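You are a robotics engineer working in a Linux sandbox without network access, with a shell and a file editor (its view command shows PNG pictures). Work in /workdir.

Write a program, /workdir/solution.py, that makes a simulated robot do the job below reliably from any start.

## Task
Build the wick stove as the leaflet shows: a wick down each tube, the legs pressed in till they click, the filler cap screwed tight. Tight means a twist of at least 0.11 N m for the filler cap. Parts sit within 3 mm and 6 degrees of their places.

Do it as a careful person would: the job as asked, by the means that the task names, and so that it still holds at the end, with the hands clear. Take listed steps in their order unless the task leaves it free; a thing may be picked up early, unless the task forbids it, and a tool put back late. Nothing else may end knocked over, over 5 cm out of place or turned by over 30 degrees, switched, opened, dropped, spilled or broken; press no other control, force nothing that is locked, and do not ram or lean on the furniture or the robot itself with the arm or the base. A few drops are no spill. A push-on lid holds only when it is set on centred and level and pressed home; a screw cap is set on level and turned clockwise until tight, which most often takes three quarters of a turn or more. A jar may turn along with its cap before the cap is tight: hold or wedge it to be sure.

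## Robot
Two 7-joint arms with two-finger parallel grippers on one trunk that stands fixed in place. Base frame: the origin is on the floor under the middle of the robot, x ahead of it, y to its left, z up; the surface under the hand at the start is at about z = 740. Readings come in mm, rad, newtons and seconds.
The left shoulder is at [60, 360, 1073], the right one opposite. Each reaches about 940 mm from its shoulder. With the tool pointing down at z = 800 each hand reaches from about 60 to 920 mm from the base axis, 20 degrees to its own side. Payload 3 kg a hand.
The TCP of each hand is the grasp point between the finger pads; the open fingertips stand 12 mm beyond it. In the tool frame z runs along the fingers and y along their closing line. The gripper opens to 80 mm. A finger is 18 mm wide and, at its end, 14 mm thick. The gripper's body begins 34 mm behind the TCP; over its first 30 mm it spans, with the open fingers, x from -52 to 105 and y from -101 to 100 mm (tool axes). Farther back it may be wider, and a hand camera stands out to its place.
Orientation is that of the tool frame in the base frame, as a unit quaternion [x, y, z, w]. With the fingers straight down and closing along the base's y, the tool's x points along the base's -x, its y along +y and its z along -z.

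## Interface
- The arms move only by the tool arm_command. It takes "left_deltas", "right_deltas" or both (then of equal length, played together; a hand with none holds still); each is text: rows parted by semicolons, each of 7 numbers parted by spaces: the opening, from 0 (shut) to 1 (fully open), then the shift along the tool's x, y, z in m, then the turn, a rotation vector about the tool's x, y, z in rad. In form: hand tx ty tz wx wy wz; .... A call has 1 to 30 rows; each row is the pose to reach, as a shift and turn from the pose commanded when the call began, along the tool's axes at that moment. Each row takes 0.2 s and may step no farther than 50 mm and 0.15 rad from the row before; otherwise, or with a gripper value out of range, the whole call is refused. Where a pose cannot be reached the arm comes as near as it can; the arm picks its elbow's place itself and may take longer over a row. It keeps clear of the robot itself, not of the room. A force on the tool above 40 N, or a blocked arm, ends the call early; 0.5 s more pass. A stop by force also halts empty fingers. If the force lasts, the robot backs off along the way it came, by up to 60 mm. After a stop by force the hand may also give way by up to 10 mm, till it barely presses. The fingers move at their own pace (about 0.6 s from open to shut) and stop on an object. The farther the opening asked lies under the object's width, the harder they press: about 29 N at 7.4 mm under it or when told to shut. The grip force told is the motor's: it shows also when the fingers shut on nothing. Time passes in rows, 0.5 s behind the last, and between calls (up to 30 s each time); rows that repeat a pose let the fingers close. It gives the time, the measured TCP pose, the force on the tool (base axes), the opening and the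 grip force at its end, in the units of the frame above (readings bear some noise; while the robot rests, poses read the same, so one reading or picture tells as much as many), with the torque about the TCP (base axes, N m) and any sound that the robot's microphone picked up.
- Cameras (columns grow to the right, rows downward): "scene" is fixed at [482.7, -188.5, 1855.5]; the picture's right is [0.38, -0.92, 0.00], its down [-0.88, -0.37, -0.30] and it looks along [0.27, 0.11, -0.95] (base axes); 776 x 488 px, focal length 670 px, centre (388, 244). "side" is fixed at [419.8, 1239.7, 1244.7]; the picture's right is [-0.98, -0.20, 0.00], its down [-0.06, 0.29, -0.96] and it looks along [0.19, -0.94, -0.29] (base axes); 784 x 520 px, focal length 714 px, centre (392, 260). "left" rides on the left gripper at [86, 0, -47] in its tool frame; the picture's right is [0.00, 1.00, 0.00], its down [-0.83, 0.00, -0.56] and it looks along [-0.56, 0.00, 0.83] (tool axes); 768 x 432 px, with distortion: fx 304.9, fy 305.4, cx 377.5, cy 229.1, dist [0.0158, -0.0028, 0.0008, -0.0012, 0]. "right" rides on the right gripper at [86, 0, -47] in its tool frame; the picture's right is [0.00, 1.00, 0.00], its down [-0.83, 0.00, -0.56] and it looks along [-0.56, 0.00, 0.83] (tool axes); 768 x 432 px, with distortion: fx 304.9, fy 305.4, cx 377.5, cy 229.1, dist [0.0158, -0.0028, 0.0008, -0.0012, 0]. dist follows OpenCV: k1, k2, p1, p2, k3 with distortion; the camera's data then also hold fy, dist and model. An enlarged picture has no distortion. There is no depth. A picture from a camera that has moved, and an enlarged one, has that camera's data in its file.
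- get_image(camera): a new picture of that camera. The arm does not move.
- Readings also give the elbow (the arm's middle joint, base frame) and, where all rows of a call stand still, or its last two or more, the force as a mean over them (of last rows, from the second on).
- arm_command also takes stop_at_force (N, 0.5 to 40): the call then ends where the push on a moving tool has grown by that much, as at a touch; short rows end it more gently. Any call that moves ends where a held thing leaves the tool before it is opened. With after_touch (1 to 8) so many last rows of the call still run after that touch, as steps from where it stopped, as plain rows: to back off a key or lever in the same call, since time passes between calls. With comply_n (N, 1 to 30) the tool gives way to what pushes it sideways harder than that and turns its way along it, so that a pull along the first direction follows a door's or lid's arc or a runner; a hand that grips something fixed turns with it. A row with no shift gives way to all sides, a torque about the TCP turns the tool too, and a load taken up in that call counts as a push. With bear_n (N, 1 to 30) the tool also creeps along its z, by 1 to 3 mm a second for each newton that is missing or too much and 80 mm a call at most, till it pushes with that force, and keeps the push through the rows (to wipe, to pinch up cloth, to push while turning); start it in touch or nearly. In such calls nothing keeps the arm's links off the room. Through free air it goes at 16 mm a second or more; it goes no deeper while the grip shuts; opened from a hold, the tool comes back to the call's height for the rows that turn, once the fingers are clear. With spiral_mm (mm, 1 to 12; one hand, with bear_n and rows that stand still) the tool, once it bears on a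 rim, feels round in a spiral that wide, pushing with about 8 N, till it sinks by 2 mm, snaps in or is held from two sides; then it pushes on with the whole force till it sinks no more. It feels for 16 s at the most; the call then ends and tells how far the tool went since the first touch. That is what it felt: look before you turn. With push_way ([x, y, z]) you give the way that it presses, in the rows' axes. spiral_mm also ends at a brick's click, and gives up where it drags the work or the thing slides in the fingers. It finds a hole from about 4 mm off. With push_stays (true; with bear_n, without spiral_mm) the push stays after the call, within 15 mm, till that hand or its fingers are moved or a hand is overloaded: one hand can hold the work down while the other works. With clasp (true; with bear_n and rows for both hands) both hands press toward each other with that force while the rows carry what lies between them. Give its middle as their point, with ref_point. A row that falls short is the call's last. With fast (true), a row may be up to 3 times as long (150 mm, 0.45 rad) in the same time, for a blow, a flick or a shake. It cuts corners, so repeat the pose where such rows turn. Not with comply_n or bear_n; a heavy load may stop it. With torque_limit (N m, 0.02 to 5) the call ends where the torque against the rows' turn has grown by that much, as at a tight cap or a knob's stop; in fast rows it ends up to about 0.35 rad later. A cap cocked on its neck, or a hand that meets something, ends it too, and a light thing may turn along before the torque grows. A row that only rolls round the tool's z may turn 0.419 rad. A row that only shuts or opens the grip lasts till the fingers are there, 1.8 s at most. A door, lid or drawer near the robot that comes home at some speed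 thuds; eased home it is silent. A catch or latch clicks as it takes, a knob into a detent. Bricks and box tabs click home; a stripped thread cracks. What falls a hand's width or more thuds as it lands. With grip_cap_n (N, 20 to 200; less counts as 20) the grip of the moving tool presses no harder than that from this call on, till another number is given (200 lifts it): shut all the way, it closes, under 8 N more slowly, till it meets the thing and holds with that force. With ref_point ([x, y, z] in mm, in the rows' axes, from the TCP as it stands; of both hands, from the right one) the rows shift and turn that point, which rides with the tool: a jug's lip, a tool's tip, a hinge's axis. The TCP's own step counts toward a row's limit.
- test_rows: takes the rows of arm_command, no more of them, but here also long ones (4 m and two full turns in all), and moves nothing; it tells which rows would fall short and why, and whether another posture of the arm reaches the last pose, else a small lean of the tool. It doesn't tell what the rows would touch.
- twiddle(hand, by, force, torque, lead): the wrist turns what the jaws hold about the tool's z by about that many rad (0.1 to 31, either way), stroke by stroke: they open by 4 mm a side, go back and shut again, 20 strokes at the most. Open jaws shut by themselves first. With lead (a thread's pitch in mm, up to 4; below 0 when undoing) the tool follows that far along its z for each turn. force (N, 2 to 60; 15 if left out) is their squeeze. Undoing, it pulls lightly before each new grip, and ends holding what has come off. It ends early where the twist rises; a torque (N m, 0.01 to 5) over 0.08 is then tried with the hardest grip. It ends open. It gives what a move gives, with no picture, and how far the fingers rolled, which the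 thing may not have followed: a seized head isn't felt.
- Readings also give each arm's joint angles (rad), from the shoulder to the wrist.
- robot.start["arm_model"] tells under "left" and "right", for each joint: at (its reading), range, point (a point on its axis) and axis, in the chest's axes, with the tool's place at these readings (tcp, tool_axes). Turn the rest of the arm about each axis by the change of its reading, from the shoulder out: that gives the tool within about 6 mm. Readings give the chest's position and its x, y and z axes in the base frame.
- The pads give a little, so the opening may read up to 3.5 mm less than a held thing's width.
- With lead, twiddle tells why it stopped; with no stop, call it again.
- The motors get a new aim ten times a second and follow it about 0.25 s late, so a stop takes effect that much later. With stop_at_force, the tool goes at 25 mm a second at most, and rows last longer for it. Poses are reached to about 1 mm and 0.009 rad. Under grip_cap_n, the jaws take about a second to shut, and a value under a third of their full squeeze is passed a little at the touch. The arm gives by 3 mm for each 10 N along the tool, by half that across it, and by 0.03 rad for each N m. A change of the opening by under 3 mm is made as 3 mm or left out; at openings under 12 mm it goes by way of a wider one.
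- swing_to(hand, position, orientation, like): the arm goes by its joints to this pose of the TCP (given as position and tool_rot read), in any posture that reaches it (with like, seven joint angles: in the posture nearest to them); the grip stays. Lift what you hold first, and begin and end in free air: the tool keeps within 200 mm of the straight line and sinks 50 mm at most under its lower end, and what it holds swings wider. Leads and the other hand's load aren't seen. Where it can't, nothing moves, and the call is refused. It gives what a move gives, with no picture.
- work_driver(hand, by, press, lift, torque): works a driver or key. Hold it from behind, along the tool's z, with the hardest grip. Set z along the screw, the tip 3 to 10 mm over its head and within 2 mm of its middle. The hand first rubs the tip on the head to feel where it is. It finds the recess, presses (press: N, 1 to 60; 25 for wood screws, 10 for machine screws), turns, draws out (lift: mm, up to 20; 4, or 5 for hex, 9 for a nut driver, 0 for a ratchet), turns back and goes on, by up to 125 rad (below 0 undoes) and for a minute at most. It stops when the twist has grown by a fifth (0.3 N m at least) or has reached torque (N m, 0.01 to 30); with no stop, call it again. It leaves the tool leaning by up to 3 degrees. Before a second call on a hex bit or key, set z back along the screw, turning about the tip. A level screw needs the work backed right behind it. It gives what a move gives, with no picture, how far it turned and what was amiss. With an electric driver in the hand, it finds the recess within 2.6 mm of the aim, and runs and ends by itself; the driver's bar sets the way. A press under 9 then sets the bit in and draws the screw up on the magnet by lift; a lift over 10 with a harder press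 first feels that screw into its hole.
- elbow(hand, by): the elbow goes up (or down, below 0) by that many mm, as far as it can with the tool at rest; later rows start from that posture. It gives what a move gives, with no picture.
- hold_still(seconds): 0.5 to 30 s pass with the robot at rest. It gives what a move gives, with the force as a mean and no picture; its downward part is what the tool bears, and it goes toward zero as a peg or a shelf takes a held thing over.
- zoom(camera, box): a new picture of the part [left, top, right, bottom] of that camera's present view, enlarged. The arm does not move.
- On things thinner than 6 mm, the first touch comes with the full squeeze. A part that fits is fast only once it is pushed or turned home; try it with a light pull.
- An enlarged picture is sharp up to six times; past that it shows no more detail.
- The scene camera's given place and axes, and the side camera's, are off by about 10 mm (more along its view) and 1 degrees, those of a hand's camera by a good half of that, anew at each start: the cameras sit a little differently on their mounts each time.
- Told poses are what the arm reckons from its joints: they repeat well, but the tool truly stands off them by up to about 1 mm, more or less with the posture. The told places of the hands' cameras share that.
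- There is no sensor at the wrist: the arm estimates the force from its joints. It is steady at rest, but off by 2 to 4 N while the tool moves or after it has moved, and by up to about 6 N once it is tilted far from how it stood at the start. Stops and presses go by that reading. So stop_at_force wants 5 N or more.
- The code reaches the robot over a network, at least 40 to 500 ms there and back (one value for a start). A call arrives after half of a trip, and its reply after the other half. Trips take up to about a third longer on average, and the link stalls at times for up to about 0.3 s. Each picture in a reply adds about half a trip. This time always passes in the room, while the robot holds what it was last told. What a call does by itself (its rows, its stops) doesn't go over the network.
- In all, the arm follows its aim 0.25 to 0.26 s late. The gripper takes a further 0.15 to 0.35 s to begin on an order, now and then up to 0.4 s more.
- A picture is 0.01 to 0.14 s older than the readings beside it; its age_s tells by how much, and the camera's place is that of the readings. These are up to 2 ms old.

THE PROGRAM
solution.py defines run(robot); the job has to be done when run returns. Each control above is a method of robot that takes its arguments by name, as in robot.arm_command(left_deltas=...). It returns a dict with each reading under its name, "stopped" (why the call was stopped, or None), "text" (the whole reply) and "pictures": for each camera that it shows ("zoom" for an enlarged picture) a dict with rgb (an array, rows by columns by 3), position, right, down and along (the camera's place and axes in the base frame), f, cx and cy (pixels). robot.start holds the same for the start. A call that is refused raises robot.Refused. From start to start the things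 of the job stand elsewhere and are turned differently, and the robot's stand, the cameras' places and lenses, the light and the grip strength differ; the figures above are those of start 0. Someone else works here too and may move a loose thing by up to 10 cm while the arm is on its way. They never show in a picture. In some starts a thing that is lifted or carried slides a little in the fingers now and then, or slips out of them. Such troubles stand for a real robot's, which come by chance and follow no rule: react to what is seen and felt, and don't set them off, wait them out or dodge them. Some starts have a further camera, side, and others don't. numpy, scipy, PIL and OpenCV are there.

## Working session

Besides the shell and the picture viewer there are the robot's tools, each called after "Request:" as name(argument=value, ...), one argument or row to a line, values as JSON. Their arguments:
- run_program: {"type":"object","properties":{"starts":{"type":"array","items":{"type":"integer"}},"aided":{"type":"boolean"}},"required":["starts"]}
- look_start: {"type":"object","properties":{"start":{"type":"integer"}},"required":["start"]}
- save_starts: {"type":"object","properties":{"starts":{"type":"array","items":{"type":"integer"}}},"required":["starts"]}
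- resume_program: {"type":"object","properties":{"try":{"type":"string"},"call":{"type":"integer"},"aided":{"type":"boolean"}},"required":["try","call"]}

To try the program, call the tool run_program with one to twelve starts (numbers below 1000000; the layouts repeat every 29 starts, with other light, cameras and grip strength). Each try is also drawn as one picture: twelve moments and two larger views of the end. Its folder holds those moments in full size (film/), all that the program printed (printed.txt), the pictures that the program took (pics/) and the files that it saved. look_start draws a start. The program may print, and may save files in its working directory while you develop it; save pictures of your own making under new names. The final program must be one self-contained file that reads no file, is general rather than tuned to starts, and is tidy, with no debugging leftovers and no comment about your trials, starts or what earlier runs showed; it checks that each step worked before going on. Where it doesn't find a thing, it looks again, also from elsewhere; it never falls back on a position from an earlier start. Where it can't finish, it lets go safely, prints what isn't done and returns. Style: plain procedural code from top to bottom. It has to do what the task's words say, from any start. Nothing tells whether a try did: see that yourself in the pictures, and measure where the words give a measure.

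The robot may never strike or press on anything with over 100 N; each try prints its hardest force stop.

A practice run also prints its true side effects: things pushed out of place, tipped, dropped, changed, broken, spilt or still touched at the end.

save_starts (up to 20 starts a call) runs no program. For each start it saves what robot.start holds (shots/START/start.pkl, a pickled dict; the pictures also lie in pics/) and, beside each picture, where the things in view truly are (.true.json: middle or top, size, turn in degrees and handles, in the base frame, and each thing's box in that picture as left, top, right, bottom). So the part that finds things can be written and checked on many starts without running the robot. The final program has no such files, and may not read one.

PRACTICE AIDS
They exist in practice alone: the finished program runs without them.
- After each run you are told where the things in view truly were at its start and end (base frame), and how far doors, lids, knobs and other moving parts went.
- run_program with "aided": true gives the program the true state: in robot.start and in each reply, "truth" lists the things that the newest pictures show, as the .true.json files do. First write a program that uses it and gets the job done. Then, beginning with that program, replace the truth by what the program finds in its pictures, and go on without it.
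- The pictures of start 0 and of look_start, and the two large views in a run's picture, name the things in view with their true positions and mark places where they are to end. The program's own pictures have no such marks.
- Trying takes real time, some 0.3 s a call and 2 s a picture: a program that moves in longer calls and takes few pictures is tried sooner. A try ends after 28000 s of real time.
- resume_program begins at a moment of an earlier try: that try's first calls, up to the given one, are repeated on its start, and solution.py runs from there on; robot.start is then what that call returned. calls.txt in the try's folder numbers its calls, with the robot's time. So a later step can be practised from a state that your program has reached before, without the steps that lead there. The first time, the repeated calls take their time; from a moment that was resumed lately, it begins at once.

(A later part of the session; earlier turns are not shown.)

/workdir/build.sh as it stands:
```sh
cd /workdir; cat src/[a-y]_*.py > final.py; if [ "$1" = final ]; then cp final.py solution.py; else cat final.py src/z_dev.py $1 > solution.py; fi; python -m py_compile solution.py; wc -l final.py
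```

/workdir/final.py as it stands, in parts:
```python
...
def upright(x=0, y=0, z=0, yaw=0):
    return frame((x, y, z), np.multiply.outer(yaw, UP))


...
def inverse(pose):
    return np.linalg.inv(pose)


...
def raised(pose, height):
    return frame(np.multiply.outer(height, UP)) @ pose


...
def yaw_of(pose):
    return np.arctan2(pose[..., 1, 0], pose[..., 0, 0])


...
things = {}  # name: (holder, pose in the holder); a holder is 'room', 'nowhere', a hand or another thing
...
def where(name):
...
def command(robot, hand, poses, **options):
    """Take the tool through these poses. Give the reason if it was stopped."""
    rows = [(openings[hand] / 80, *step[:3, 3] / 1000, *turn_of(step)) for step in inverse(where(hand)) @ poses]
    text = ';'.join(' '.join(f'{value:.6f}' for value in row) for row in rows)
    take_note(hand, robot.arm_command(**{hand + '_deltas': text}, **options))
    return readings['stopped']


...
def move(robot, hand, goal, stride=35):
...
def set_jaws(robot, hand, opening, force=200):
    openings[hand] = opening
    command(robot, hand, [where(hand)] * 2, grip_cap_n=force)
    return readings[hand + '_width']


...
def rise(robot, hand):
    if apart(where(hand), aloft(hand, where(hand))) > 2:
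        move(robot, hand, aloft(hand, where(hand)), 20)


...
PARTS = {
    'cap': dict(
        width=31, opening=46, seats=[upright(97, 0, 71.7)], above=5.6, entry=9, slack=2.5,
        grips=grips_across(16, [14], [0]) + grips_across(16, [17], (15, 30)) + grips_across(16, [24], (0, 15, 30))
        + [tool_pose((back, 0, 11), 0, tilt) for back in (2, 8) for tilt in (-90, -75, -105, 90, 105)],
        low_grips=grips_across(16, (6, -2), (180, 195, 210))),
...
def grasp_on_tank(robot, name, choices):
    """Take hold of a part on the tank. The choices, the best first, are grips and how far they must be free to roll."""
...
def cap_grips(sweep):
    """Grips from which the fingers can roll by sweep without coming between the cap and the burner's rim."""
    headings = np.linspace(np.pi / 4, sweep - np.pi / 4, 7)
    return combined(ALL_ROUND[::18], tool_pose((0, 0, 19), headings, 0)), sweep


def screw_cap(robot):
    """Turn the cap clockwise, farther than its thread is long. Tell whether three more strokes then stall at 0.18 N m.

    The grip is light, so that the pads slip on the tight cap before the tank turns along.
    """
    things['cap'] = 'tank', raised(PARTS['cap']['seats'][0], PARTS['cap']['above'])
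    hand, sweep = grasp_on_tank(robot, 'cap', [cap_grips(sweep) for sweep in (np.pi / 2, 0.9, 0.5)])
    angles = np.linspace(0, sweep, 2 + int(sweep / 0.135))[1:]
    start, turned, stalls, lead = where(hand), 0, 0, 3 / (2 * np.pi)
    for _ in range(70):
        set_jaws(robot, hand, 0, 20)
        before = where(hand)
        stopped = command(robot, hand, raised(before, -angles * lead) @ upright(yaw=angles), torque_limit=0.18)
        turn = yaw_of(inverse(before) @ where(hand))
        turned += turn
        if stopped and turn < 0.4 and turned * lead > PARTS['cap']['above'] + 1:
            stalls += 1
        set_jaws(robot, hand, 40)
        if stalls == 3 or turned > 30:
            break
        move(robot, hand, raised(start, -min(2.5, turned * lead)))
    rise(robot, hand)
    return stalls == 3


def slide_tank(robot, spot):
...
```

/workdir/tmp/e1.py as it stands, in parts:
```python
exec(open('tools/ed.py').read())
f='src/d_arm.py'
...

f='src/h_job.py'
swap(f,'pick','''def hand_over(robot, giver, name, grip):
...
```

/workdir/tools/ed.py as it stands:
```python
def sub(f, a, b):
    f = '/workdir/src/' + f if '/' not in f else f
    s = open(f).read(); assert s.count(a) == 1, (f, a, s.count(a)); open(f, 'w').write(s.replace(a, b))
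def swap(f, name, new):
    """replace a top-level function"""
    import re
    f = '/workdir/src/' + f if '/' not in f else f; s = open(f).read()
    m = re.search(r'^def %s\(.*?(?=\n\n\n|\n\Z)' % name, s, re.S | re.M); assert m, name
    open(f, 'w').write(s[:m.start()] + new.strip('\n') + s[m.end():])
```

```bash
cd /workdir && cat src/f_look.py src/g_plan.py
```

```text
# ---------------------------------------------------------------- looking

LOOKOUTS = [('left', 620, 230), ('right', 620, -230), ('left', 780, 300), ('right', 760, -300),
            ('left', 560, 420), ('left', 560, 60), ('right', 560, -380), ('right', 730, -60)]


def find(robot, names, hands=tuple(SIDES)):
    """Go from lookout to lookout until these things are seen standing on the table."""
    for hand, x, y in LOOKOUTS:
        if hand in hands and set(names) - set(known()):
            make_way(robot, hand)
            travel(robot, hand, facing(hand, (x, y, TABLE + 350), 36), None if held_by(hand) else 80)
            view = take_view(robot, hand)
            for name in names:
                if name not in known():
                    search(view, name)


def look(robot, hand, name):
    """Measure a thing on the table anew. Give the view if it still is where it was noted; else look for it."""
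    before = where(name)
    view = take_view(robot, hand, outline(name))
    span = 30 if hand not in mounts else 0 if kind(name) in BLOCKS else 9
    littered = name == 'tank' and set(held_by('nowhere')) & set(ORDER)
    if settle(view, name, span, 0.1)[0] >= (0.43 if littered else 0.55):
        return view if length(middle(name) - middle(name, before)) < 4 or hand not in mounts else None
    note(name, before, 'nowhere')
    if before[2, 2] > 0.99 and before[2, 3] < TABLE + 2 and not search(take_view(robot, hand), name):
        find(robot, [name], list(mounts) or [hand])
    if name not in known():
        raise Trouble(f'the {name} is not where it was')
    return None


def calibrate(robot, hand):
    """Work out how the hand's camera sits on its mount, from views of the tank from three sides."""
    sightings, plate = [], upright(z=100)
    make_way(robot, hand)
    for tilt, swivel, back, height in ((30, 0, 35, 200), (0, 90, 0, 205), (0, 180, 0, 205)):
        spot = where('tank')[:3, 3] + UP * height
        spot[:2] -= unit(spot[:2] - shoulder(hand)[:2]) * back
        travel(robot, hand, within_reach(hand, facing(hand, spot, tilt, swivel)), 80)
        view = look(robot, hand, 'tank')
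        if not view:
            raise Trouble('the tank has moved')
        sightings.append((view['camera'], inverse(view['camera']) @ where('tank') @ plate))
    guess = [0, 0, 0, 0, 0, 0, *where('tank')[:2, 3], yaw_of(where('tank'))]
    result = least_squares(mismatch, guess, x_scale='jac', args=(sightings, plate))
    if abs(result.fun).max() > 1.5:
        raise Trouble(f'the views of the tank from the {hand} camera do not agree')
    mounts[hand] = frame(result.x[:3], result.x[3:6])
    note('tank', upright(*result.x[6:8], TABLE, result.x[8]))


def mismatch(values, sightings, plate):
    back = inverse(upright(*values[6:8], TABLE, values[8]) @ plate)
    errors = [back @ camera @ frame(values[:3], values[3:6]) @ seen for camera, seen in sightings]
    return np.ravel([(*error[:3, 3], *turn_of(error) * 200) for error in errors])


def measure_held(robot, hand, name):
    """Measure how a part sits in the fingers, where it may slide and swing. Tell whether it sits about as noted."""
    tool, before = where(hand), where(name)
    view = take_view(robot, hand, np.vstack([outline(name), outline(name) - 15 * UP]))
    edges, results = in_sight(view, edges_of(name), before), []
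    if len(edges) < 12:
        return True
    sinks = np.arange(-33, 5, 1.5)
    shifts = frame(apply(upright(yaw=yaw_of(tool)), grid(np.arange(-9, 10, 1.5), 0, sinks)))
    swung = combined(shifts, tool @ sloped(np.arange(-36, 37, 2)) @ things[name][1])
    for poses, doubt in ((before[None], 0), (raised(before, sinks), 0.06), (swung, 0.12)):
        note(name, best_poses([view], thinned(edges, 80), poses, 1.2, 1)[0])
        support, _ = fit([view], name, IN_HAND, (2.5, 1.5, 1, 0.7), tool)
        slid = where(name) @ inverse(before) @ tool
        doubt += 0.6 * angle_between(tool, slid) + 0.03 * length((slid - tool)[:2, 3])
        results.append((support + agreement(view, edges, where(name)[None], 0.7)[0] - doubt, support, where(name)))
    _, support, pose = max(results, key=lambda result: result[0])
    note(name, pose if support > 0.5 else before)
    if support < 0.3:
        raise Trouble(f'the {name} is not seen in the fingers')
    return apart(before, where(name)) < 5 and angle_between(before, where(name)) < 0.08


def lookouts_at(hand, spot):
    """Tool poses that show a spot from four sides, keeping off the leaflet and the walls."""
    ahead, poses = upright(*spot[:2], TABLE + 240, bearing(hand, spot)), []
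    for x, y, tilt in ((-120, -90, 36), (-120, 90, 36), (20, 90, 10), (20, -90, 10)):
        position = apply(ahead, [(x, y, 0)])[0].clip((500, -410, 0), (820, 430, 2000))
        poses.append(within_reach(hand, aloft(hand, facing(hand, position, tilt)), 10))
    return poses


def views_of(robot, spot, span):
    hand, views = nearer_hand(spot), []
    make_way(robot, hand)
    for pose in lookouts_at(hand, spot):
        travel(robot, hand, pose, 80)
        views.append(take_view(robot, hand, spot + grid((-span, span), (-span, span), (-20, 20))))
    return views


def find_fallen(robot, name, holes):
    """Look for a part that may lie any way up or stand in one of these holes, first where it was last."""
    last = np.r_[middle(name)[:2], TABLE]
    spots = grid((660, 900), range(-450, 600, 260), TABLE)
    for spot in [last, *spots[np.argsort(length(spots - last))]]:
        if search_fallen(views_of(robot, spot, 200), name, np.vstack([resting_poses(name, spot), holes])):
            spot, guess = middle(name), where(name)
            views = views_of(robot, spot, length(skin(name)).max())
            if search_fallen(views, name, np.vstack([resting_poses(name, spot, 12, 2), [guess]])):
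                x, y, z = where(name)[:3, 2]
                if not SHAPES[kind(name)]['repeats']:
                    note(name, upright(*where(name)[:3, 3], np.arctan2(y, x)) @ sloped(np.degrees(np.arccos(z))))
                if abs(gap_under(name)) < 2:
                    note(name, raised(where(name), -gap_under(name)))
                return
            note(name, frame(last), 'nowhere')
    raise Trouble(f'the {name} is nowhere to be seen')


def sits(robot, name, seats):
    """Tell whether a part is seen in one of these seats on the tank, from where a hand is or else from other sides."""
    spot = middle(name, where('tank') @ seats[0])
    hand = min(SIDES, key=lambda side: length(where(side)[:3, 3] - spot))
    for attempt in range(5):
        things[name] = 'tank', seats[0]
        if attempt or length(where(hand)[:2, 3] - spot[:2]) > 80 or not easy(hand, where(hand)):
            make_way(robot, hand)
            travel(robot, hand, lookouts_at(hand, middle('tank'))[attempt - 2], 80)
        view = look(robot, hand, 'tank')
        for seat in seats if view else []:
            things[name] = 'tank', seat
            support, count = fit([view], name, IN_SEAT)
            if support > 0.66 and count >= 20 and off_place(name, 'tank', seat) < 2.7:
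                return True
    lose(name)
    return False


def off_place(name, holder, place):
    """How far a part is from a place on a holder; 2 degrees of lean count as 1 mm."""
    pose = where(holder) @ place
    lean = length(pose[:3, 2] - where(name)[:3, 2])
    turn = angle_between(pose, where(name)) if SHAPES[kind(name)]['repeats'] else lean
    return max(length(middle(name, pose) - middle(name)), np.degrees(turn) / 2)


# ---------------------------------------------------------------- choosing grips and places

def grips_across(radius, heights, tilts):
    """Grips on a round part. Those from its side keep the fingertips within it, as it may lie on the table."""
    grips = []
    for height in heights:
        for tilt in tilts:
            depth = 12 * abs(np.sin(np.radians(tilt))) + 9 * abs(np.cos(np.radians(tilt)))
            back = max(0, depth - radius - 0.7) if abs(tilt + 90) < 20 else 0
            grips.append(tool_pose((back, 0, height), 0, tilt))
    return grips


WICKS = [f'wick {i + 1}' for i in range(6)]
LEGS = [f'leg {i + 1}' for i in range(3)]
ORDER = ['cap', *WICKS, 'small sleeve', 'large sleeve', *LEGS, 'ring']
ALL_ROUND = upright(yaw=np.radians(range(0, 360, 10)))
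# width: what the jaws read on it. opening: how wide they come to it. seats: where it ends on the tank.
# above: how far over its seat it is let go. entry: how far it goes in till there. slack: how much higher it may stop.
# grips: tool poses on it, the best first. low_grips: those that leave its top free for the other hand.
PARTS = {
    'cap': dict(
        width=31, opening=46, seats=[upright(97, 0, 71.7)], above=5.6, entry=9, slack=2.5,
        grips=grips_across(16, [14], [0]) + grips_across(16, [17], (15, 30)) + grips_across(16, [24], (0, 15, 30))
        + [tool_pose((back, 0, 11), 0, tilt) for back in (2, 8) for tilt in (-90, -75, -105, 90, 105)],
        low_grips=grips_across(16, (6, -2), (180, 195, 210))),
    'wick': dict(
        width=7, opening=22, seats=[upright(x, y, 50) for x, y in TUBES], above=25, entry=21, slack=10,
        grips=grips_across(4, [50], (20, 10, 30, 0)) + grips_across(4, (50, 32), (-90, -60)),
        low_grips=grips_across(4, [12], (-90, -105, -120, -150))),
    'small sleeve': dict(
        width=55, opening=72, seats=[upright(z=95)], above=0, entry=18, slack=3,
        grips=grips_across(28, [50], (20, 10, 30, 0, -90, -75, -105, -60)),
        low_grips=grips_across(28, [14], (-90, -105, -120, -150, 180))),
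    'large sleeve': dict(
        width=4, opening=15, seats=[upright(z=95)], above=0, entry=18, slack=3,
        grips=[tool_pose((0, y, 64), 0, tilt) for tilt in (20, 30, 36, 0) for y in (-55.3, 55.3)],
        low_grips=[]),
    'leg': dict(
        width=11, opening=26, seats=[upright(x, y, 50.5) for x, y in SOCKETS], above=0, entry=20, slack=10,
        grips=grips_across(5.5, [100], (20, 10, 30)) + grips_across(5.5, (75, 105), (-90, -75, -60)),
        low_grips=grips_across(5.5, (45, 15), (-90, -105, -120, -150, 180))),
    'ring': dict(
        width=5, opening=22, seats=[upright(z=168.3)], above=0, entry=14, slack=3,
        grips=[tool_pose((56, 0, 21), np.pi, tilt) for tilt in (10, 0, 20, 30)]
        + [tool_pose((56, 0, 21), 0, tilt) for tilt in (0, -15, 20)],
        low_grips=[tool_pose((56, 0, 16), heading, tilt) for tilt in (180, 195) for heading in (0, np.pi)]),
}
# The tank's handles: the boss in its middle, and the sockets for the legs.
BOSS = dict(width=47, opening=64, spots=[(0, 0, 110)], tilts=(0, 12, 25))
SOCKET = dict(width=21, opening=36, spots=[(x, y, 69) for x, y in SOCKETS], tilts=(0, 15, 30, -25))
BLOCKS = {'wick': ('wick block', WICK_HOLES), 'leg': ('leg block', LEG_HOLES)}


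def turns(name):
    """The turns about its own axis that leave a part looking the same."""
    return ALL_ROUND[::12] if name == 'ring' else ALL_ROUND


def alike(name):
    return combined(turns(name), ends(name)[:2 if kind(name) in ('wick', 'large sleeve') else 1])


def vacant(name, holder, places):
    others = [things[other][1] for other in held_by(holder) if kind(other) == kind(name) and other != name]
    return np.array([place for place in places if all(length((place - other)[:2, 3]) > 10 for other in others)])


def free_seats(name):
    return vacant(name, 'tank', PARTS[kind(name)]['seats'])


def free_holes(name):
    block, holes = BLOCKS[kind(name)]
    return block, vacant(name, block, [upright(x, y, 6) for x, y in holes])


def obstacle_maps(name):
    return height_map(name, 2), height_map(name, 12)


def pose_costs(hand, poses, maps, opening):
    """How awkward or cramped each tool pose is: infinite where it cannot be taken."""
    spare = -np.maximum(overreach(hand, poses), overreach(hand, raised(poses, 70)))
    tip, flange = (SIDES[hand] * (poses[:, 1, 3] - back * poses[:, 1, 2]) for back in (0, 207))
    costs = 0.3 * (20 - spare).clip(0) + 20 * sideways(hand, poses) + 60 * abs(poses[:, 2, 1])
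    costs += 0.02 * abs(lean_and_swivel(hand, poses)[1]) + 20 * (0.3 - abs(wrist_bend(hand, poses))).clip(0)
    for pose in shunned:
        costs += 30 * ((apart(pose, poses) < 20) & (angle_between(pose, poses) < 0.4))
    open_ = easy(hand, poses) & (spare > 2) & (wrist_bend(hand, poses) > -0.45)
    open_ &= (np.minimum(tip, flange) > -200) & (flange < np.maximum(tip + 10, 480))
    tight, roomy = (clearance(heights, apply(poses[open_], hand_points(opening))) for heights in maps)
    costs[open_] += np.where(tight > -2, 8 * (3 - tight).clip(0) + 0.5 * (10 - roomy).clip(0, 20), np.inf)
    return np.where(open_, costs, np.inf)


def grip_costs(hand, name, poses, grips, maps):
    """For each grip: the cost of the handiest of these poses of the part, and that pose."""
    costs = np.array([pose_costs(hand, poses @ grip, maps, PARTS[kind(name)]['opening']) for grip in grips])
    return costs.min(1), poses[costs.argmin(1)]


def table_spots(name):
    """A few free spots on the table that are handy for both arms, each with every heading."""
    spots = grid(range(600, 841, 30), range(-390, 421, 30), TABLE)
    spots = spots[clearance(height_map(name, 2 * int(length(skin(name)).max() / 2) + 20), spots[:, None]) > -1]
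    spots = spots[np.argsort(np.max([length(spots - shoulder(hand)) for hand in SIDES], 0))[:8]]
    return combined(frame(spots), ALL_ROUND[::2])


def destinations(name):
    """Holders and places for a part, the best first: its seats, standing elsewhere, or lying in the open.

    A cap cannot be passed from hand to hand while held from the side, so it is laid down to topple onto its top.
    """
    yield 'tank', combined(raised(free_seats(name), PARTS[kind(name)]['above']), alike(name))
    if kind(name) in BLOCKS:
        block, holes = free_holes(name)
        yield block, combined(holes, alike(name))
    else:
        yield 'room', table_spots(name)
    lying = sloped((-122, 120) if name == 'cap' else [-90])
    lying = raised(lying, -apply(lying, skin(name))[..., 2].min(1)) @ inverse(centre_of(name))
    yield 'room', combined(table_spots(name), lying)


def plan(name):
    """Choose a hand and a grip that suit both where the part is and where it goes next, and note its pose to match.

    Give these, the grip for the other hand if that has to take the part over, and the holder and places that suit.
    """
    part, maps = PARTS[kind(name)], obstacle_maps(name)
    grips, low = part['grips'] + part['low_grips'], len(part['grips'])
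    taking = {hand: grip_costs(hand, name, where(name) @ alike(name), grips, maps) for hand in SIDES}
    for holder, places in destinations(name):
        options = []
        setting = {hand: grip_costs(hand, name, where(holder) @ places, grips, maps)[0] for hand in SIDES}
        for hand in SIDES:
            for i, cost in enumerate(taking[hand][0] + max(0, -middle(name)[1] * SIDES[hand] / 15)):
                options.append((cost + i + setting[hand][i], hand, i, i))
                if i >= low:
                    options += [(cost + i + 50 + j + setting[other_hand(hand)][j], hand, i, j) for j in range(low)]
        if options and min(options)[0] < np.inf:
            _, hand, i, j = min(options)
            note(name, taking[hand][1][i])
            return hand, grips[i], None if i == j else grips[j], holder, places
    return None


def ways_out(name):
    """Shifts by which a cramped part could slide into the open, the best first. A lying one goes lengthwise."""
    axis, heights = where(name)[:3, 2], height_map(name)
    points = apply(where(name) @ centre_of(name), skin(name))
    turns_off = upright(yaw=np.radians([0, 8, -8, 180, 188, 172])) if abs(axis[2]) < 0.9 else ALL_ROUND[::3]
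    shifts = (turns_off[:, :3, :3] @ unit(axis * (1, 1, 0) + (1e-3, 0, 0)))[:, None] * np.arange(0, 121, 15)[:, None]
    gaps, x, y = clearance(heights, points + shifts[..., None, :]), *cells(points + shifts[..., None, :]).T
    distances = 2 * cv2.distanceTransform(np.uint8(heights < points[:, 2].min() + 4), cv2.DIST_L2, 5)
    worth = distances[y, x].clip(0, 50).mean(0).T - 0.05 * length(shifts) - 0.6 * gaps.clip(0) / (1 + len(shunned))
    middles = middle(name) + shifts
    worth -= 0.5 * ((570 - middles[..., 0]).clip(0) + (length(middles[..., :2]) - 830).clip(0))
    open_ = (gaps > min(0, gaps[0, 0]) - 2).cumprod(1) * (worth > worth[0, 0]) > 0
    return shifts[open_][np.argsort(-worth[open_])]


def plan_drag(name, shift):
    """How the shut fingertips make a part go this shift: pushing it from behind, or else pressing on its flat top.

    Give the hand, the tool pose in which they touch down, and their shifts from there.
    """
    track, maps = upright(*middle(name), np.arctan2(shift[1], shift[0])), obstacle_maps(name)
    points = apply(inverse(track) @ where(name) @ centre_of(name), skin(name))
    (rear, side, bottom), top = points.min(0), points[:, 2].max()
    tools = combined(ALL_ROUND[::3], [tool_pose((0, 0, 0), 0, tilt) @ upright(z=-12) for tilt in (0, 15, 30, -15)])
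    methods = [(grid(rear - 18, np.linspace(-8, 8, 7), bottom + 3), np.linspace(UP, UP + shift + 7 * unit(shift), 25))]
    if abs(where(name)[2, 2]) > 0.9:
        methods += [(grid(*[(0, side, -side)] * 2, top), np.linspace(0, shift, 25) - 2.5 * UP)]
    for spots, shifts in methods:
        poses = combined(track @ frame(spots), tools)
        costs = np.repeat(length(spots[:, :2]), len(tools)) + 20 * abs(np.sin(2 * yaw_of(inverse(track) @ poses)))
        costs = {hand: costs + np.mean([pose_costs(hand, step @ poses, maps, 0) for step in frame(shifts[::8])], 0)
                 for hand in SIDES}
        hand = min(SIDES, key=lambda side: costs[side].min())
        if costs[hand].min() < np.inf:
            return hand, poses[costs[hand].argmin()], shifts
    return None


def stretch(tanks):
    """For each of these poses of the tank: how far its boss or its farthest open seat lies beyond easy reach."""
    excess = [arm_length(SIDES, tanks) - 800]
    for name in set(ORDER) - set(held_by('tank')):
        hands = [hand for hand in SIDES if hand == nearer_hand(middle(name))
                 or middle(name)[1] * SIDES[hand] > -150 and arm_length([hand], where(name)) < 780]
        handy = {'cap': 755, 'ring': 800, 'leg': 825}.get(kind(name), 830)
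        excess += [arm_length(hands, tanks @ seat) - handy for seat in free_seats(name)]
    return np.max(excess, 0)


def tank_spots():
    """The poses to which the tank can be slid without meeting anything, the best first."""
    here = where('tank')
    others = np.vstack([outline(name) for name in held_by('room')])[::2, :2]
    others = others[length(others - here[:2, 3]) > 121]
    spots = poses_around(here, 240, 10)
    spots = spots[spots[:, 0, 3] >= min(690, here[0, 3] - 1)]
    gaps = np.array([length(here[:2, 3] + share * (spots[:, None, :2, 3] - here[:2, 3]) - others).min(1) - 120
                     for share in np.linspace(0, 1, 9)])
    spots = combined(spots[gaps.min(0) >= min(20, gaps[0, 0] - 1)], ALL_ROUND)
    effort = length(spots[:, :2, 3] - here[:2, 3]) + 60 * length(spots[:, :2, 0] - here[:2, 0])
    if things['cap'][0] == 'room':
        effort += 10 * np.maximum(0, 180 - length(spots[:, :2, 3] - where('cap')[:2, 3]))
    return spots[np.argsort(20 * stretch(spots).clip(-8) + effort)]


def plan_slide(spot, handle):
    """A hand, a grip on this handle, and the poses through which these take the tank toward the spot.

    By a socket the tank is not turned, and only drawn part of the way.
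    """
    here, shares, maps = where('tank'), np.linspace(0, 1 if handle is BOSS else 0.5, 31), obstacle_maps(None)
    turn = yaw_of(inverse(here) @ spot) if handle is BOSS else 0
    track = frame(np.outer(shares, (spot - here)[:3, 3])) @ here @ upright(yaw=shares * turn)
    grips = combined(ALL_ROUND, [tool_pose((0, 0, tilt / 9), 0, tilt) for tilt in handle['tilts']])
    grips = combined(frame(handle['spots']), grips)
    poses, least, best = combined(track, grips), np.inf, None
    for hand in SIDES:
        steps = (easy(hand, poses) & (overreach(hand, poses) < -4)).reshape(len(track), -1).cumprod(0).sum(0)
        costs = pose_costs(hand, here @ grips, maps, handle['opening'])
        costs += np.where(steps > 4, 15 * grips[:, 2, 0] - steps, np.inf)
        if costs.min() < least:
            least, best = costs.min(), (hand, handle, grips[costs.argmin()], track[1:steps[costs.argmin()]])
    return best
```

```bash
cd /workdir && python - <<'EOF'
exec(open('tools/ed.py').read())
swap('h_job.py','screw_cap','''
def screw_cap(robot):
    """Turn the cap clockwise, stroke by stroke. Tell whether it ends tight, with the strokes stalling at 0.18 N m.

    The grip is light, so that the pads slip on the tight cap before the tank turns along. The torque reading is noisy,
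    so it takes three stalls in a row once the fingers have rolled farther than the thread is long, and twelve before.
    """
    things['cap'] = 'tank', raised(PARTS['cap']['seats'][0], PARTS['cap']['above'])
    hand, sweep = grasp_on_tank(robot, 'cap', [cap_grips(sweep) for sweep in (np.pi / 2, 0.9, 0.5)])
    angles = np.linspace(0, sweep, 2 + int(sweep / 0.135))[1:]
    start, turned, stalls, lead = where(hand), 0, 0, 3 / (2 * np.pi)
    for _ in range(70):
        set_jaws(robot, hand, 0, 20)
        before = where(hand)
        stopped = command(robot, hand, raised(before, -angles * lead) @ upright(yaw=angles), torque_limit=0.18)
        turn = yaw_of(inverse(before) @ where(hand))
        turned, stalls = turned + turn, stalls + 1 if stopped and turn < 0.55 else 0
        tight = stalls >= (3 if turned * lead > PARTS['cap']['above'] + 1 else 12)
        set_jaws(robot, hand, 40)
        if tight or turned > 30:
            break
        move(robot, hand, raised(start, -min(2.5, turned * lead)))
    rise(robot, hand)
    return tight
''')
EOF
bash build.sh; awk 'length>120' final.py
```

```text
1482 final.py
```

Request:
run_program(
  starts=[94,93,95,41,124,125,126,127],
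  aided=true,
)

```text
start 94: the program ran to its end; ended at 1263 s after 689 calls; force stops 0; side effects: none; picture: runs/030_start94/film.png
truly, at the start (base frame, mm): stove tank middle [824.0, 74.0, 792.0], turned -97.0 degrees; cotton wick middle [646.0, 381.0, 777.0], turned -95.0 degrees; cotton wick middle [686.0, 378.0, 777.0], turned -95.0 degrees; cotton wick middle [642.0, 341.0, 777.0], turned -95.0 degrees; cotton wick middle [682.0, 338.0, 777.0], turned -95.0 degrees; cotton wick middle [639.0, 301.0, 777.0], turned -95.0 degrees; cotton wick middle [679.0, 298.0, 777.0], turned -95.0 degrees; small burner sleeve middle [766.0, 355.0, 776.0], turned 164.0 degrees; large burner sleeve middle [911.0, 340.0, 775.0], turned -120.0 degrees; pan ring middle [815.0, -239.0, 755.0], turned 64.0 degrees; filler cap middle [621.0, 138.0, 751.0], turned 159.0 degrees; stove leg middle [617.0, -16.0, 811.0], turned -91.0 degrees; stove leg middle [616.0, -61.0, 811.0], turned -91.0 degrees; stove leg middle [615.0, -106.0, 811.0], turned -91.0 degrees; leg block middle [616.0, -61.0, 755.0], turned -91.0 degrees
truly, at the end (base frame, mm): stove tank middle [784.0, 33.0, 792.0], turned -60.0 degrees; cotton wick middle [805.0, -2.0, 821.0], turned -90.0 degrees; cotton wick middle [825.0, 33.0, 821.0], turned -122.0 degrees; cotton wick middle [763.0, -3.0, 821.0], turned -167.0 degrees; cotton wick middle [805.0, 68.0, 821.0], turned 118.0 degrees; cotton wick middle [743.0, 33.0, 821.0], turned -86.0 degrees; cotton wick middle [764.0, 68.0, 821.0], turned -92.0 degrees; small burner sleeve middle [784.0, 32.0, 871.0], turned 163.0 degrees; large burner sleeve middle [784.0, 33.0, 870.0], turned -124.0 degrees; pan ring middle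 [784.0, 30.0, 924.0], turned 180.0 degrees; filler cap middle [700.0, -15.0, 823.0], turned 159.0 degrees; stove leg middle [867.0, 80.0, 856.0], turned -59.0 degrees; stove leg middle [784.0, -62.0, 856.0], turned -90.0 degrees; stove leg middle [702.0, 81.0, 856.0], turned -90.0 degrees; wick block middle [662.0, 340.0, 753.0], turned -95.0 degrees; leg block middle [616.0, -61.0, 755.0], turned -91.0 degrees
#420 the tank is not where it was
#442 the tank is nowhere to be seen
#465 the tank is nowhere to be seen
#488 the tank is nowhere to be seen
#510 the tank is nowhere to be seen
#532 the tank is nowhere to be seen
#554 the tank is nowhere to be seen
#576 the tank is nowhere to be seen
#598 the tank is nowhere to be seen
#622 the tank is nowhere to be seen
#644 the tank is nowhere to be seen
#666 the tank is nowhere to be seen
#688 the tank is nowhere to be seen
#689 Not done: small sleeve, large sleeve, ring
#689 cpu 181 s, 194 views

start 93: the program ran to its end; ended at 590 s after 377 calls; force stops 0; side effects: stove outer on the floor; picture: runs/030_start93/film.png
truly, at the start (base frame, mm): stove tank middle [779.0, 65.0, 792.0], turned -92.0 degrees; cotton wick middle [574.0, 328.0, 777.0], turned -93.0 degrees; cotton wick middle [614.0, 325.0, 777.0], turned -93.0 degrees; cotton wick middle [571.0, 288.0, 777.0], turned -93.0 degrees; cotton wick middle [611.0, 285.0, 777.0], turned -93.0 degrees; cotton wick middle [569.0, 248.0, 777.0], turned -93.0 degrees; cotton wick middle [609.0, 245.0, 777.0], turned -93.0 degrees; small burner sleeve middle [898.0, 300.0, 776.0], turned 144.0 degrees; large burner sleeve middle [771.0, 416.0, 775.0], turned -8.0 degrees; pan ring middle [808.0, -213.0, 755.0], turned 5.0 degrees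; filler cap middle [547.0, -161.0, 751.0], turned 5.0 degrees; stove leg middle [612.0, -136.0, 811.0], turned -88.0 degrees; stove leg middle [613.0, -181.0, 811.0], turned -88.0 degrees; stove leg middle [615.0, -226.0, 811.0], turned -88.0 degrees; wick block middle [591.0, 287.0, 753.0], turned -93.0 degrees; leg block middle [613.0, -181.0, 755.0], turned -88.0 degrees
truly, at the end (base frame, mm): stove tank middle [698.0, 25.0, 792.0], turned -101.0 degrees; cotton wick middle [659.0, 13.0, 821.0], turned -95.0 degrees; cotton wick middle [690.0, -15.0, 821.0], turned -78.0 degrees; cotton wick middle [729.0, -2.0, 821.0], turned -79.0 degrees; cotton wick middle [736.0, 39.0, 821.0], turned -78.0 degrees; cotton wick middle [667.0, 52.0, 821.0], turned -98.0 degrees; cotton wick middle [706.0, 65.0, 821.0], turned -87.0 degrees; small burner sleeve middle [697.0, 26.0, 871.0], turned 121.0 degrees; large burner sleeve middle [360.0, -2.0, 57.0], turned -115.0 degrees; pan ring middle [698.0, 28.0, 924.0], turned 19.0 degrees; filler cap middle [603.0, 43.0, 823.0], turned 14.0 degrees; stove leg middle [667.0, 115.0, 856.0], turned -90.0 degrees; stove leg middle [636.0, -47.0, 856.0], turned -21.0 degrees; stove leg middle [792.0, 8.0, 856.0], turned -92.0 degrees; wick block middle [591.0, 285.0, 753.0], turned -93.0 degrees; leg block middle [613.0, -181.0, 755.0], turned -88.0 degrees
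#377 The stove is built.
#377 cpu 32 s, 89 views

start 95: the program ran to its end; ended at 706 s after 389 calls; force stops 0; side effects: none; picture: runs/030_start95/film.png
truly, at the start (base frame, mm): stove tank middle [796.0, 69.0, 792.0], turned -98.0 degrees; cotton wick middle [698.0, 342.0, 777.0], turned -94.0 degrees; cotton wick middle [737.0, 339.0, 777.0], turned -94.0 degrees; cotton wick middle [695.0, 302.0, 777.0], turned -94.0 degrees; cotton wick middle [735.0, 299.0, 777.0], turned -94.0 degrees; cotton wick middle [692.0, 262.0, 777.0], turned -94.0 degrees; cotton wick middle [732.0, 260.0, 777.0], turned -94.0 degrees; small burner sleeve middle [703.0, 449.0, 776.0], turned 174.0 degrees; large burner sleeve middle [942.0, 330.0, 775.0], turned 179.0 degrees; pan ring middle [827.0, -246.0, 755.0], turned -55.0 degrees; filler cap middle [592.0, 357.0, 751.0], turned -98.0 degrees; stove leg middle [611.0, -186.0, 811.0], turned -92.0 degrees; stove leg middle [609.0, -231.0, 811.0], turned -92.0 degrees; stove leg middle [608.0, -276.0, 811.0], turned -92.0 degrees; leg block middle [609.0, -231.0, 755.0], turned -92.0 degrees; wick block middle [715.0, 301.0, 753.0], turned -94.0 degrees
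truly, at the end (base frame, mm): stove tank middle [719.0, 28.0, 792.0], turned -115.0 degrees; cotton wick middle [760.0, 31.0, 821.0], turned -95.0 degrees; cotton wick middle [702.0, -9.0, 821.0], turned -95.0 degrees; cotton wick middle [743.0, -6.0, 821.0], turned -93.0 degrees; cotton wick middle [678.0, 23.0, 821.0], turned -98.0 degrees; cotton wick middle [696.0, 61.0, 821.0], turned -97.0 degrees; cotton wick middle [736.0, 65.0, 821.0], turned -93.0 degrees; small burner sleeve middle [720.0, 27.0, 871.0], turned 176.0 degrees; large burner sleeve middle [720.0, 27.0, 870.0], turned 174.0 degrees; pan ring middle [719.0, 30.0, 924.0], turned 5.0 degrees; filler cap middle [631.0, 68.0, 822.0], turned 101.0 degrees; stove leg middle [711.0, 122.0, 856.0], turned -63.0 degrees; stove leg middle [805.0, -12.0, 856.0], turned 165.0 degrees; stove leg middle [641.0, -27.0, 856.0], turned 6.0 degrees; leg block middle [609.0, -231.0, 755.0], turned -92.0 degrees; wick block middle [715.0, 301.0, 753.0], turned -94.0 degrees
#389 The stove is built.
#389 cpu 34 s, 90 views

start 41: the program ran to its end; ended at 620 s after 380 calls; force stops 0; side effects: none; picture: runs/030_start41/film.png
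truly, at the start (base frame, mm): stove tank middle [701.0, 100.0, 792.0], turned 180.0 degrees; cotton wick middle [654.0, 390.0, 777.0], turned -83.0 degrees; cotton wick middle [694.0, 395.0, 777.0], turned -83.0 degrees; cotton wick middle [659.0, 350.0, 777.0], turned -83.0 degrees; cotton wick middle [699.0, 355.0, 777.0], turned -83.0 degrees; cotton wick middle [663.0, 311.0, 777.0], turned -83.0 degrees; cotton wick middle [703.0, 315.0, 777.0], turned -83.0 degrees; small burner sleeve middle [733.0, 467.0, 776.0], turned 84.0 degrees; large burner sleeve middle [896.0, 334.0, 775.0], turned -82.0 degrees; pan ring middle [804.0, -222.0, 755.0], turned -61.0 degrees; filler cap middle [581.0, 322.0, 751.0], turned -103.0 degrees; stove leg middle [593.0, -118.0, 811.0], turned -95.0 degrees; stove leg middle [589.0, -162.0, 811.0], turned -95.0 degrees; stove leg middle [585.0, -207.0, 811.0], turned -95.0 degrees; leg block middle [589.0, -162.0, 755.0], turned -95.0 degrees; wick block middle [679.0, 353.0, 753.0], turned -83.0 degrees
truly, at the end (base frame, mm): stove tank middle [689.0, 61.0, 792.0], turned 135.0 degrees; cotton wick middle [700.0, 100.0, 821.0], turned -94.0 degrees; cotton wick middle [660.0, 89.0, 821.0], turned -85.0 degrees; cotton wick middle [718.0, 32.0, 821.0], turned -89.0 degrees; cotton wick middle [650.0, 50.0, 821.0], turned -84.0 degrees; cotton wick middle [679.0, 21.0, 821.0], turned -84.0 degrees; cotton wick middle [729.0, 71.0, 821.0], turned -82.0 degrees; small burner sleeve middle [690.0, 61.0, 871.0], turned 89.0 degrees; large burner sleeve middle [690.0, 61.0, 870.0], turned -83.0 degrees; pan ring middle [690.0, 63.0, 924.0], turned 15.0 degrees; filler cap middle [758.0, 130.0, 823.0], turned 140.0 degrees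; stove leg middle [665.0, 153.0, 856.0], turned -75.0 degrees; stove leg middle [781.0, 37.0, 856.0], turned -125.0 degrees; stove leg middle [622.0, -6.0, 856.0], turned 16.0 degrees; wick block middle [679.0, 353.0, 753.0], turned -83.0 degrees; leg block middle [589.0, -162.0, 755.0], turned -95.0 degrees
#380 The stove is built.
#380 cpu 31 s, 89 views

start 124: the program ran to its end; ended at 624 s after 377 calls; force stops 0; side effects: none; picture: runs/030_start124/film.png
truly, at the start (base frame, mm): stove tank middle [796.0, 69.0, 792.0], turned -98.0 degrees; cotton wick middle [698.0, 342.0, 777.0], turned -94.0 degrees; cotton wick middle [737.0, 339.0, 777.0], turned -94.0 degrees; cotton wick middle [695.0, 302.0, 777.0], turned -94.0 degrees; cotton wick middle [735.0, 299.0, 777.0], turned -94.0 degrees; cotton wick middle [692.0, 262.0, 777.0], turned -94.0 degrees; cotton wick middle [732.0, 260.0, 777.0], turned -94.0 degrees; small burner sleeve middle [703.0, 449.0, 776.0], turned 174.0 degrees; large burner sleeve middle [942.0, 330.0, 775.0], turned 179.0 degrees; pan ring middle [827.0, -246.0, 755.0], turned -55.0 degrees; filler cap middle [592.0, 357.0, 751.0], turned -98.0 degrees; stove leg middle [611.0, -186.0, 811.0], turned -92.0 degrees; stove leg middle [609.0, -231.0, 811.0], turned -92.0 degrees; stove leg middle [608.0, -276.0, 811.0], turned -92.0 degrees; leg block middle [609.0, -231.0, 755.0], turned -92.0 degrees; wick block middle [715.0, 301.0, 753.0], turned -94.0 degrees
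truly, at the end (base frame, mm): stove tank middle [718.0, 29.0, 792.0], turned -116.0 degrees; cotton wick middle [759.0, 32.0, 821.0], turned -96.0 degrees; cotton wick middle [699.0, -8.0, 821.0], turned -97.0 degrees; cotton wick middle [677.0, 26.0, 821.0], turned -95.0 degrees; cotton wick middle [741.0, -5.0, 821.0], turned -98.0 degrees; cotton wick middle [695.0, 63.0, 821.0], turned -91.0 degrees; cotton wick middle [735.0, 65.0, 821.0], turned -92.0 degrees; small burner sleeve middle [718.0, 28.0, 871.0], turned 140.0 degrees; large burner sleeve middle [718.0, 29.0, 870.0], turned 175.0 degrees; pan ring middle [718.0, 31.0, 924.0], turned 4.0 degrees; filler cap middle [631.0, 72.0, 822.0], turned 114.0 degrees; stove leg middle [712.0, 123.0, 856.0], turned -94.0 degrees; stove leg middle [803.0, -14.0, 856.0], turned -17.0 degrees; stove leg middle [639.0, -24.0, 856.0], turned 23.0 degrees; leg block middle [609.0, -231.0, 755.0], turned -92.0 degrees; wick block middle [715.0, 301.0, 753.0], turned -94.0 degrees
#377 The stove is built.
#377 cpu 33 s, 90 views

start 125: the program ran to its end; ended at 599 s after 366 calls; force stops 0; side effects: none; picture: runs/030_start125/film.png
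truly, at the start (base frame, mm): stove tank middle [805.0, 71.0, 792.0], turned -80.0 degrees; cotton wick middle [677.0, 335.0, 777.0], turned -91.0 degrees; cotton wick middle [716.0, 334.0, 777.0], turned -91.0 degrees; cotton wick middle [676.0, 295.0, 777.0], turned -91.0 degrees; cotton wick middle [716.0, 294.0, 777.0], turned -91.0 degrees; cotton wick middle [675.0, 255.0, 777.0], turned -91.0 degrees; cotton wick middle [715.0, 254.0, 777.0], turned -91.0 degrees; small burner sleeve middle [624.0, 428.0, 776.0], turned -8.0 degrees; large burner sleeve middle [924.0, 309.0, 775.0], turned -12.0 degrees; pan ring middle [847.0, -273.0, 755.0], turned 75.0 degrees; filler cap middle [734.0, -108.0, 751.0], turned 102.0 degrees; stove leg middle [608.0, -163.0, 811.0], turned -106.0 degrees; stove leg middle [596.0, -206.0, 811.0], turned -106.0 degrees; stove leg middle [584.0, -249.0, 811.0], turned -106.0 degrees; leg block middle [596.0, -206.0, 755.0], turned -106.0 degrees; wick block middle [696.0, 294.0, 753.0], turned -91.0 degrees
truly, at the end (base frame, mm): stove tank middle [697.0, 60.0, 792.0], turned -117.0 degrees; cotton wick middle [738.0, 63.0, 821.0], turned -87.0 degrees; cotton wick middle [678.0, 23.0, 821.0], turned -88.0 degrees; cotton wick middle [719.0, 26.0, 821.0], turned -83.0 degrees; cotton wick middle [656.0, 58.0, 821.0], turned -89.0 degrees; cotton wick middle [675.0, 94.0, 821.0], turned -86.0 degrees; cotton wick middle [716.0, 97.0, 821.0], turned -90.0 degrees; small burner sleeve middle [697.0, 60.0, 871.0], turned -11.0 degrees; large burner sleeve middle [697.0, 60.0, 870.0], turned -12.0 degrees; pan ring middle [695.0, 58.0, 924.0], turned 123.0 degrees; filler cap middle [611.0, 104.0, 823.0], turned 110.0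 degrees; stove leg middle [692.0, 155.0, 856.0], turned -76.0 degrees; stove leg middle [782.0, 17.0, 856.0], turned -107.0 degrees; stove leg middle [618.0, 8.0, 856.0], turned -106.0 degrees; wick block middle [696.0, 295.0, 753.0], turned -91.0 degrees; leg block middle [596.0, -206.0, 755.0], turned -106.0 degrees
#366 The stove is built.
#366 cpu 33 s, 90 views

start 126: the program ran to its end; ended at 712 s after 401 calls; force stops 0; side effects: none; picture: runs/030_start126/film.png
truly, at the start (base frame, mm): stove tank middle [771.0, 2.0, 792.0], turned -79.0 degrees; cotton wick middle [701.0, 284.0, 777.0], turned -93.0 degrees; cotton wick middle [740.0, 282.0, 777.0], turned -93.0 degrees; cotton wick middle [699.0, 244.0, 777.0], turned -93.0 degrees; cotton wick middle [738.0, 242.0, 777.0], turned -93.0 degrees; cotton wick middle [697.0, 204.0, 777.0], turned -93.0 degrees; cotton wick middle [737.0, 202.0, 777.0], turned -93.0 degrees; small burner sleeve middle [656.0, 371.0, 776.0], turned -80.0 degrees; large burner sleeve middle [917.0, 240.0, 775.0], turned 99.0 degrees; pan ring middle [877.0, -316.0, 755.0], turned 89.0 degrees; filler cap middle [683.0, -252.0, 751.0], turned -81.0 degrees; stove leg middle [604.0, -198.0, 811.0], turned -90.0 degrees; stove leg middle [604.0, -243.0, 811.0], turned -90.0 degrees; stove leg middle [604.0, -288.0, 811.0], turned -90.0 degrees; leg block middle [604.0, -243.0, 755.0], turned -90.0 degrees; wick block middle [719.0, 243.0, 753.0], turned -93.0 degrees
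truly, at the end (base frame, mm): stove tank middle [702.0, -28.0, 792.0], turned -82.0 degrees; cotton wick middle [708.0, -68.0, 821.0], turned -92.0 degrees; cotton wick middle [697.0, 12.0, 821.0], turned -92.0 degrees; cotton wick middle [670.0, -53.0, 821.0], turned -90.0 degrees; cotton wick middle [664.0, -13.0, 821.0], turned -94.0 degrees; cotton wick middle [734.0, -3.0, 821.0], turned -90.0 degrees; cotton wick middle [740.0, -43.0, 821.0], turned -168.0 degrees; small burner sleeve middle [702.0, -28.0, 871.0], turned -84.0 degrees; large burner sleeve middle [702.0, -28.0, 870.0], turned 58.0 degrees; pan ring middle [701.0, -30.0, 924.0], turned 158.0 degrees; filler cap middle [606.0, -41.0, 823.0], turned -6.0 degrees; stove leg middle [644.0, 47.0, 856.0], turned -92.0 degrees; stove leg middle [666.0, -116.0, 856.0], turned -12.0 degrees; stove leg middle [796.0, -15.0, 856.0], turned -94.0 degrees; leg block middle [604.0, -243.0, 755.0], turned -90.0 degrees; wick block middle [718.0, 243.0, 753.0], turned -93.0 degrees
#162 the wick 1 slipped out of the left hand
#401 The stove is built.
#401 cpu 61 s, 103 views

start 127: the program ran to its end; ended at 716 s after 401 calls; force stops 0; side effects: none; picture: runs/030_start127/film.png
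truly, at the start (base frame, mm): stove tank middle [829.0, -11.0, 792.0], turned 163.0 degrees; cotton wick middle [591.0, 303.0, 777.0], turned -85.0 degrees; cotton wick middle [631.0, 307.0, 777.0], turned -85.0 degrees; cotton wick middle [595.0, 263.0, 777.0], turned -85.0 degrees; cotton wick middle [634.0, 267.0, 777.0], turned -85.0 degrees; cotton wick middle [598.0, 224.0, 777.0], turned -85.0 degrees; cotton wick middle [638.0, 227.0, 777.0], turned -85.0 degrees; small burner sleeve middle [874.0, 423.0, 776.0], turned 42.0 degrees; large burner sleeve middle [798.0, 259.0, 775.0], turned -57.0 degrees; pan ring middle [800.0, -327.0, 755.0], turned -85.0 degrees; filler cap middle [568.0, -1.0, 751.0], turned 172.0 degrees; stove leg middle [630.0, -214.0, 811.0], turned -103.0 degrees; stove leg middle [620.0, -258.0, 811.0], turned -103.0 degrees; stove leg middle [610.0, -301.0, 811.0], turned -103.0 degrees; leg block middle [620.0, -258.0, 755.0], turned -103.0 degrees; wick block middle [614.0, 265.0, 753.0], turned -85.0 degrees
truly, at the end (base frame, mm): stove tank middle [745.0, -29.0, 792.0], turned -134.0 degrees; cotton wick middle [733.0, 9.0, 821.0], turned -86.0 degrees; cotton wick middle [704.0, -20.0, 821.0], turned -81.0 degrees; cotton wick middle [717.0, -60.0, 821.0], turned -168.0 degrees; cotton wick middle [774.0, 0.0, 821.0], turned -173.0 degrees; cotton wick middle [785.0, -39.0, 821.0], turned -85.0 degrees; cotton wick middle [756.0, -69.0, 821.0], turned -84.0 degrees; small burner sleeve middle [745.0, -30.0, 871.0], turned 7.0 degrees; large burner sleeve middle [745.0, -29.0, 870.0], turned -58.0 degrees; pan ring middle [747.0, -30.0, 924.0], turned -134.0 degrees; filler cap middle [675.0, 37.0, 822.0], turned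 174.0 degrees; stove leg middle [767.0, 63.0, 856.0], turned -86.0 degrees; stove leg middle [814.0, -95.0, 856.0], turned -102.0 degrees; stove leg middle [654.0, -56.0, 856.0], turned 7.0 degrees; leg block middle [620.0, -258.0, 755.0], turned -103.0 degrees; wick block middle [615.0, 267.0, 753.0], turned -84.0 degrees
#401 The stove is built.
#401 cpu 37 s, 97 views
```

```bash
cd /workdir && cat tools/tr.sh; grep -n "large sleeve" runs/030_start93/trace.txt | cut -c1-200; echo; grep -n "ring" runs/030_start94/trace.txt | grep -v bring | cut -c1-200 | head -20
```

```text
# usage: tr.sh run from to
awk -v a=$2 -v b=$3 '$1>=a && $1<=b' runs/$1/trace.txt | sed -e 's/stopped in row [0-9]* ([a-z]* hand): //; s/; the commanded pose now lies on the row.s line, as far along as the tool got//; s/; the commanded pose is now the measured one//; s/the force on the tool changed by as much as was asked/force/; s/q \[[^]]*\]//; s/<module>\///; s/fit_part\///; s/\.[0-9]\([],]\)/\1/g; s/bring_tank_near/btn/; s/Mz [-0-9.]* //; s/, /,/g; s/  */ /g' | cut -c1-${4:-170}
34: 33   56.3   search large sleeve 1.0 at [772.0, 416.0, 775.0] tilt 0 true-est [-0.7, 0.1, -0.2] tilt 0 1s
306:284  453.3   plan large sleeve left tilt 0  tank [-1.0, 1.0] 0.1s
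308:286  456.3   settle large sleeve [0.85, 172.0] at [771.0, 416.0, 775.0] tilt 0 true-est [-0.4, -0.1, -0.2] tilt 0 0s
310:288  458.9   settle large sleeve [0.84, 147.0] at [772.0, 416.0, 775.0] tilt 0 true-est [-0.7, 0.0, -0.2] tilt 0 0s
315:293  466.9   measure_held large sleeve 1.0 at [772.0, 416.0, 965.0] tilt 1 true-est [0.3, 0.4, -0.8] tilt 1 0s
318:296  471.4   measure_held large sleeve 1.0 at [698.0, 23.0, 923.0] tilt 0 true-est [-0.2, -0.2, -0.3] tilt 0 0s
325:302  478.9   sits large sleeve 1.0 at [701.0, 24.0, 870.0] tilt 0 true-est [-0.6, -0.4, -0.4] tilt 0 0s

29: 29   57.5   search ring 1.0 at [817.0, -239.0, 755.0] tilt 0 true-est [-1.7, 0.4, -0.5] tilt 0 1s
407:377  624.1   plan ring right tilt 0  tank [1.0] 0.1s
410:380  630.5   settle ring [0.9, 241.0] at [818.0, -241.0, 756.0] tilt 0 true-est [-2.5, 1.5, -0.5] tilt 0 0s
412:382  633.8   settle ring [0.92, 194.0] at [817.0, -241.0, 756.0] tilt 0 true-est [-2.3, 1.5, -0.5] tilt 0 0s
417:387  643.0   measure_held ring 1.0 at [817.0, -240.0, 958.0] tilt 0 true-est [-2.4, 1.1, -0.0] tilt 0 0s
419:389  647.9   measure_held ring 1.0 at [784.0, 33.0, 972.0] tilt 0 true-est [0.1, -2.6, 0.3] tilt 0 0s
733:689 1262.5 PRINT Not done: small sleeve, large sleeve, ring
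```

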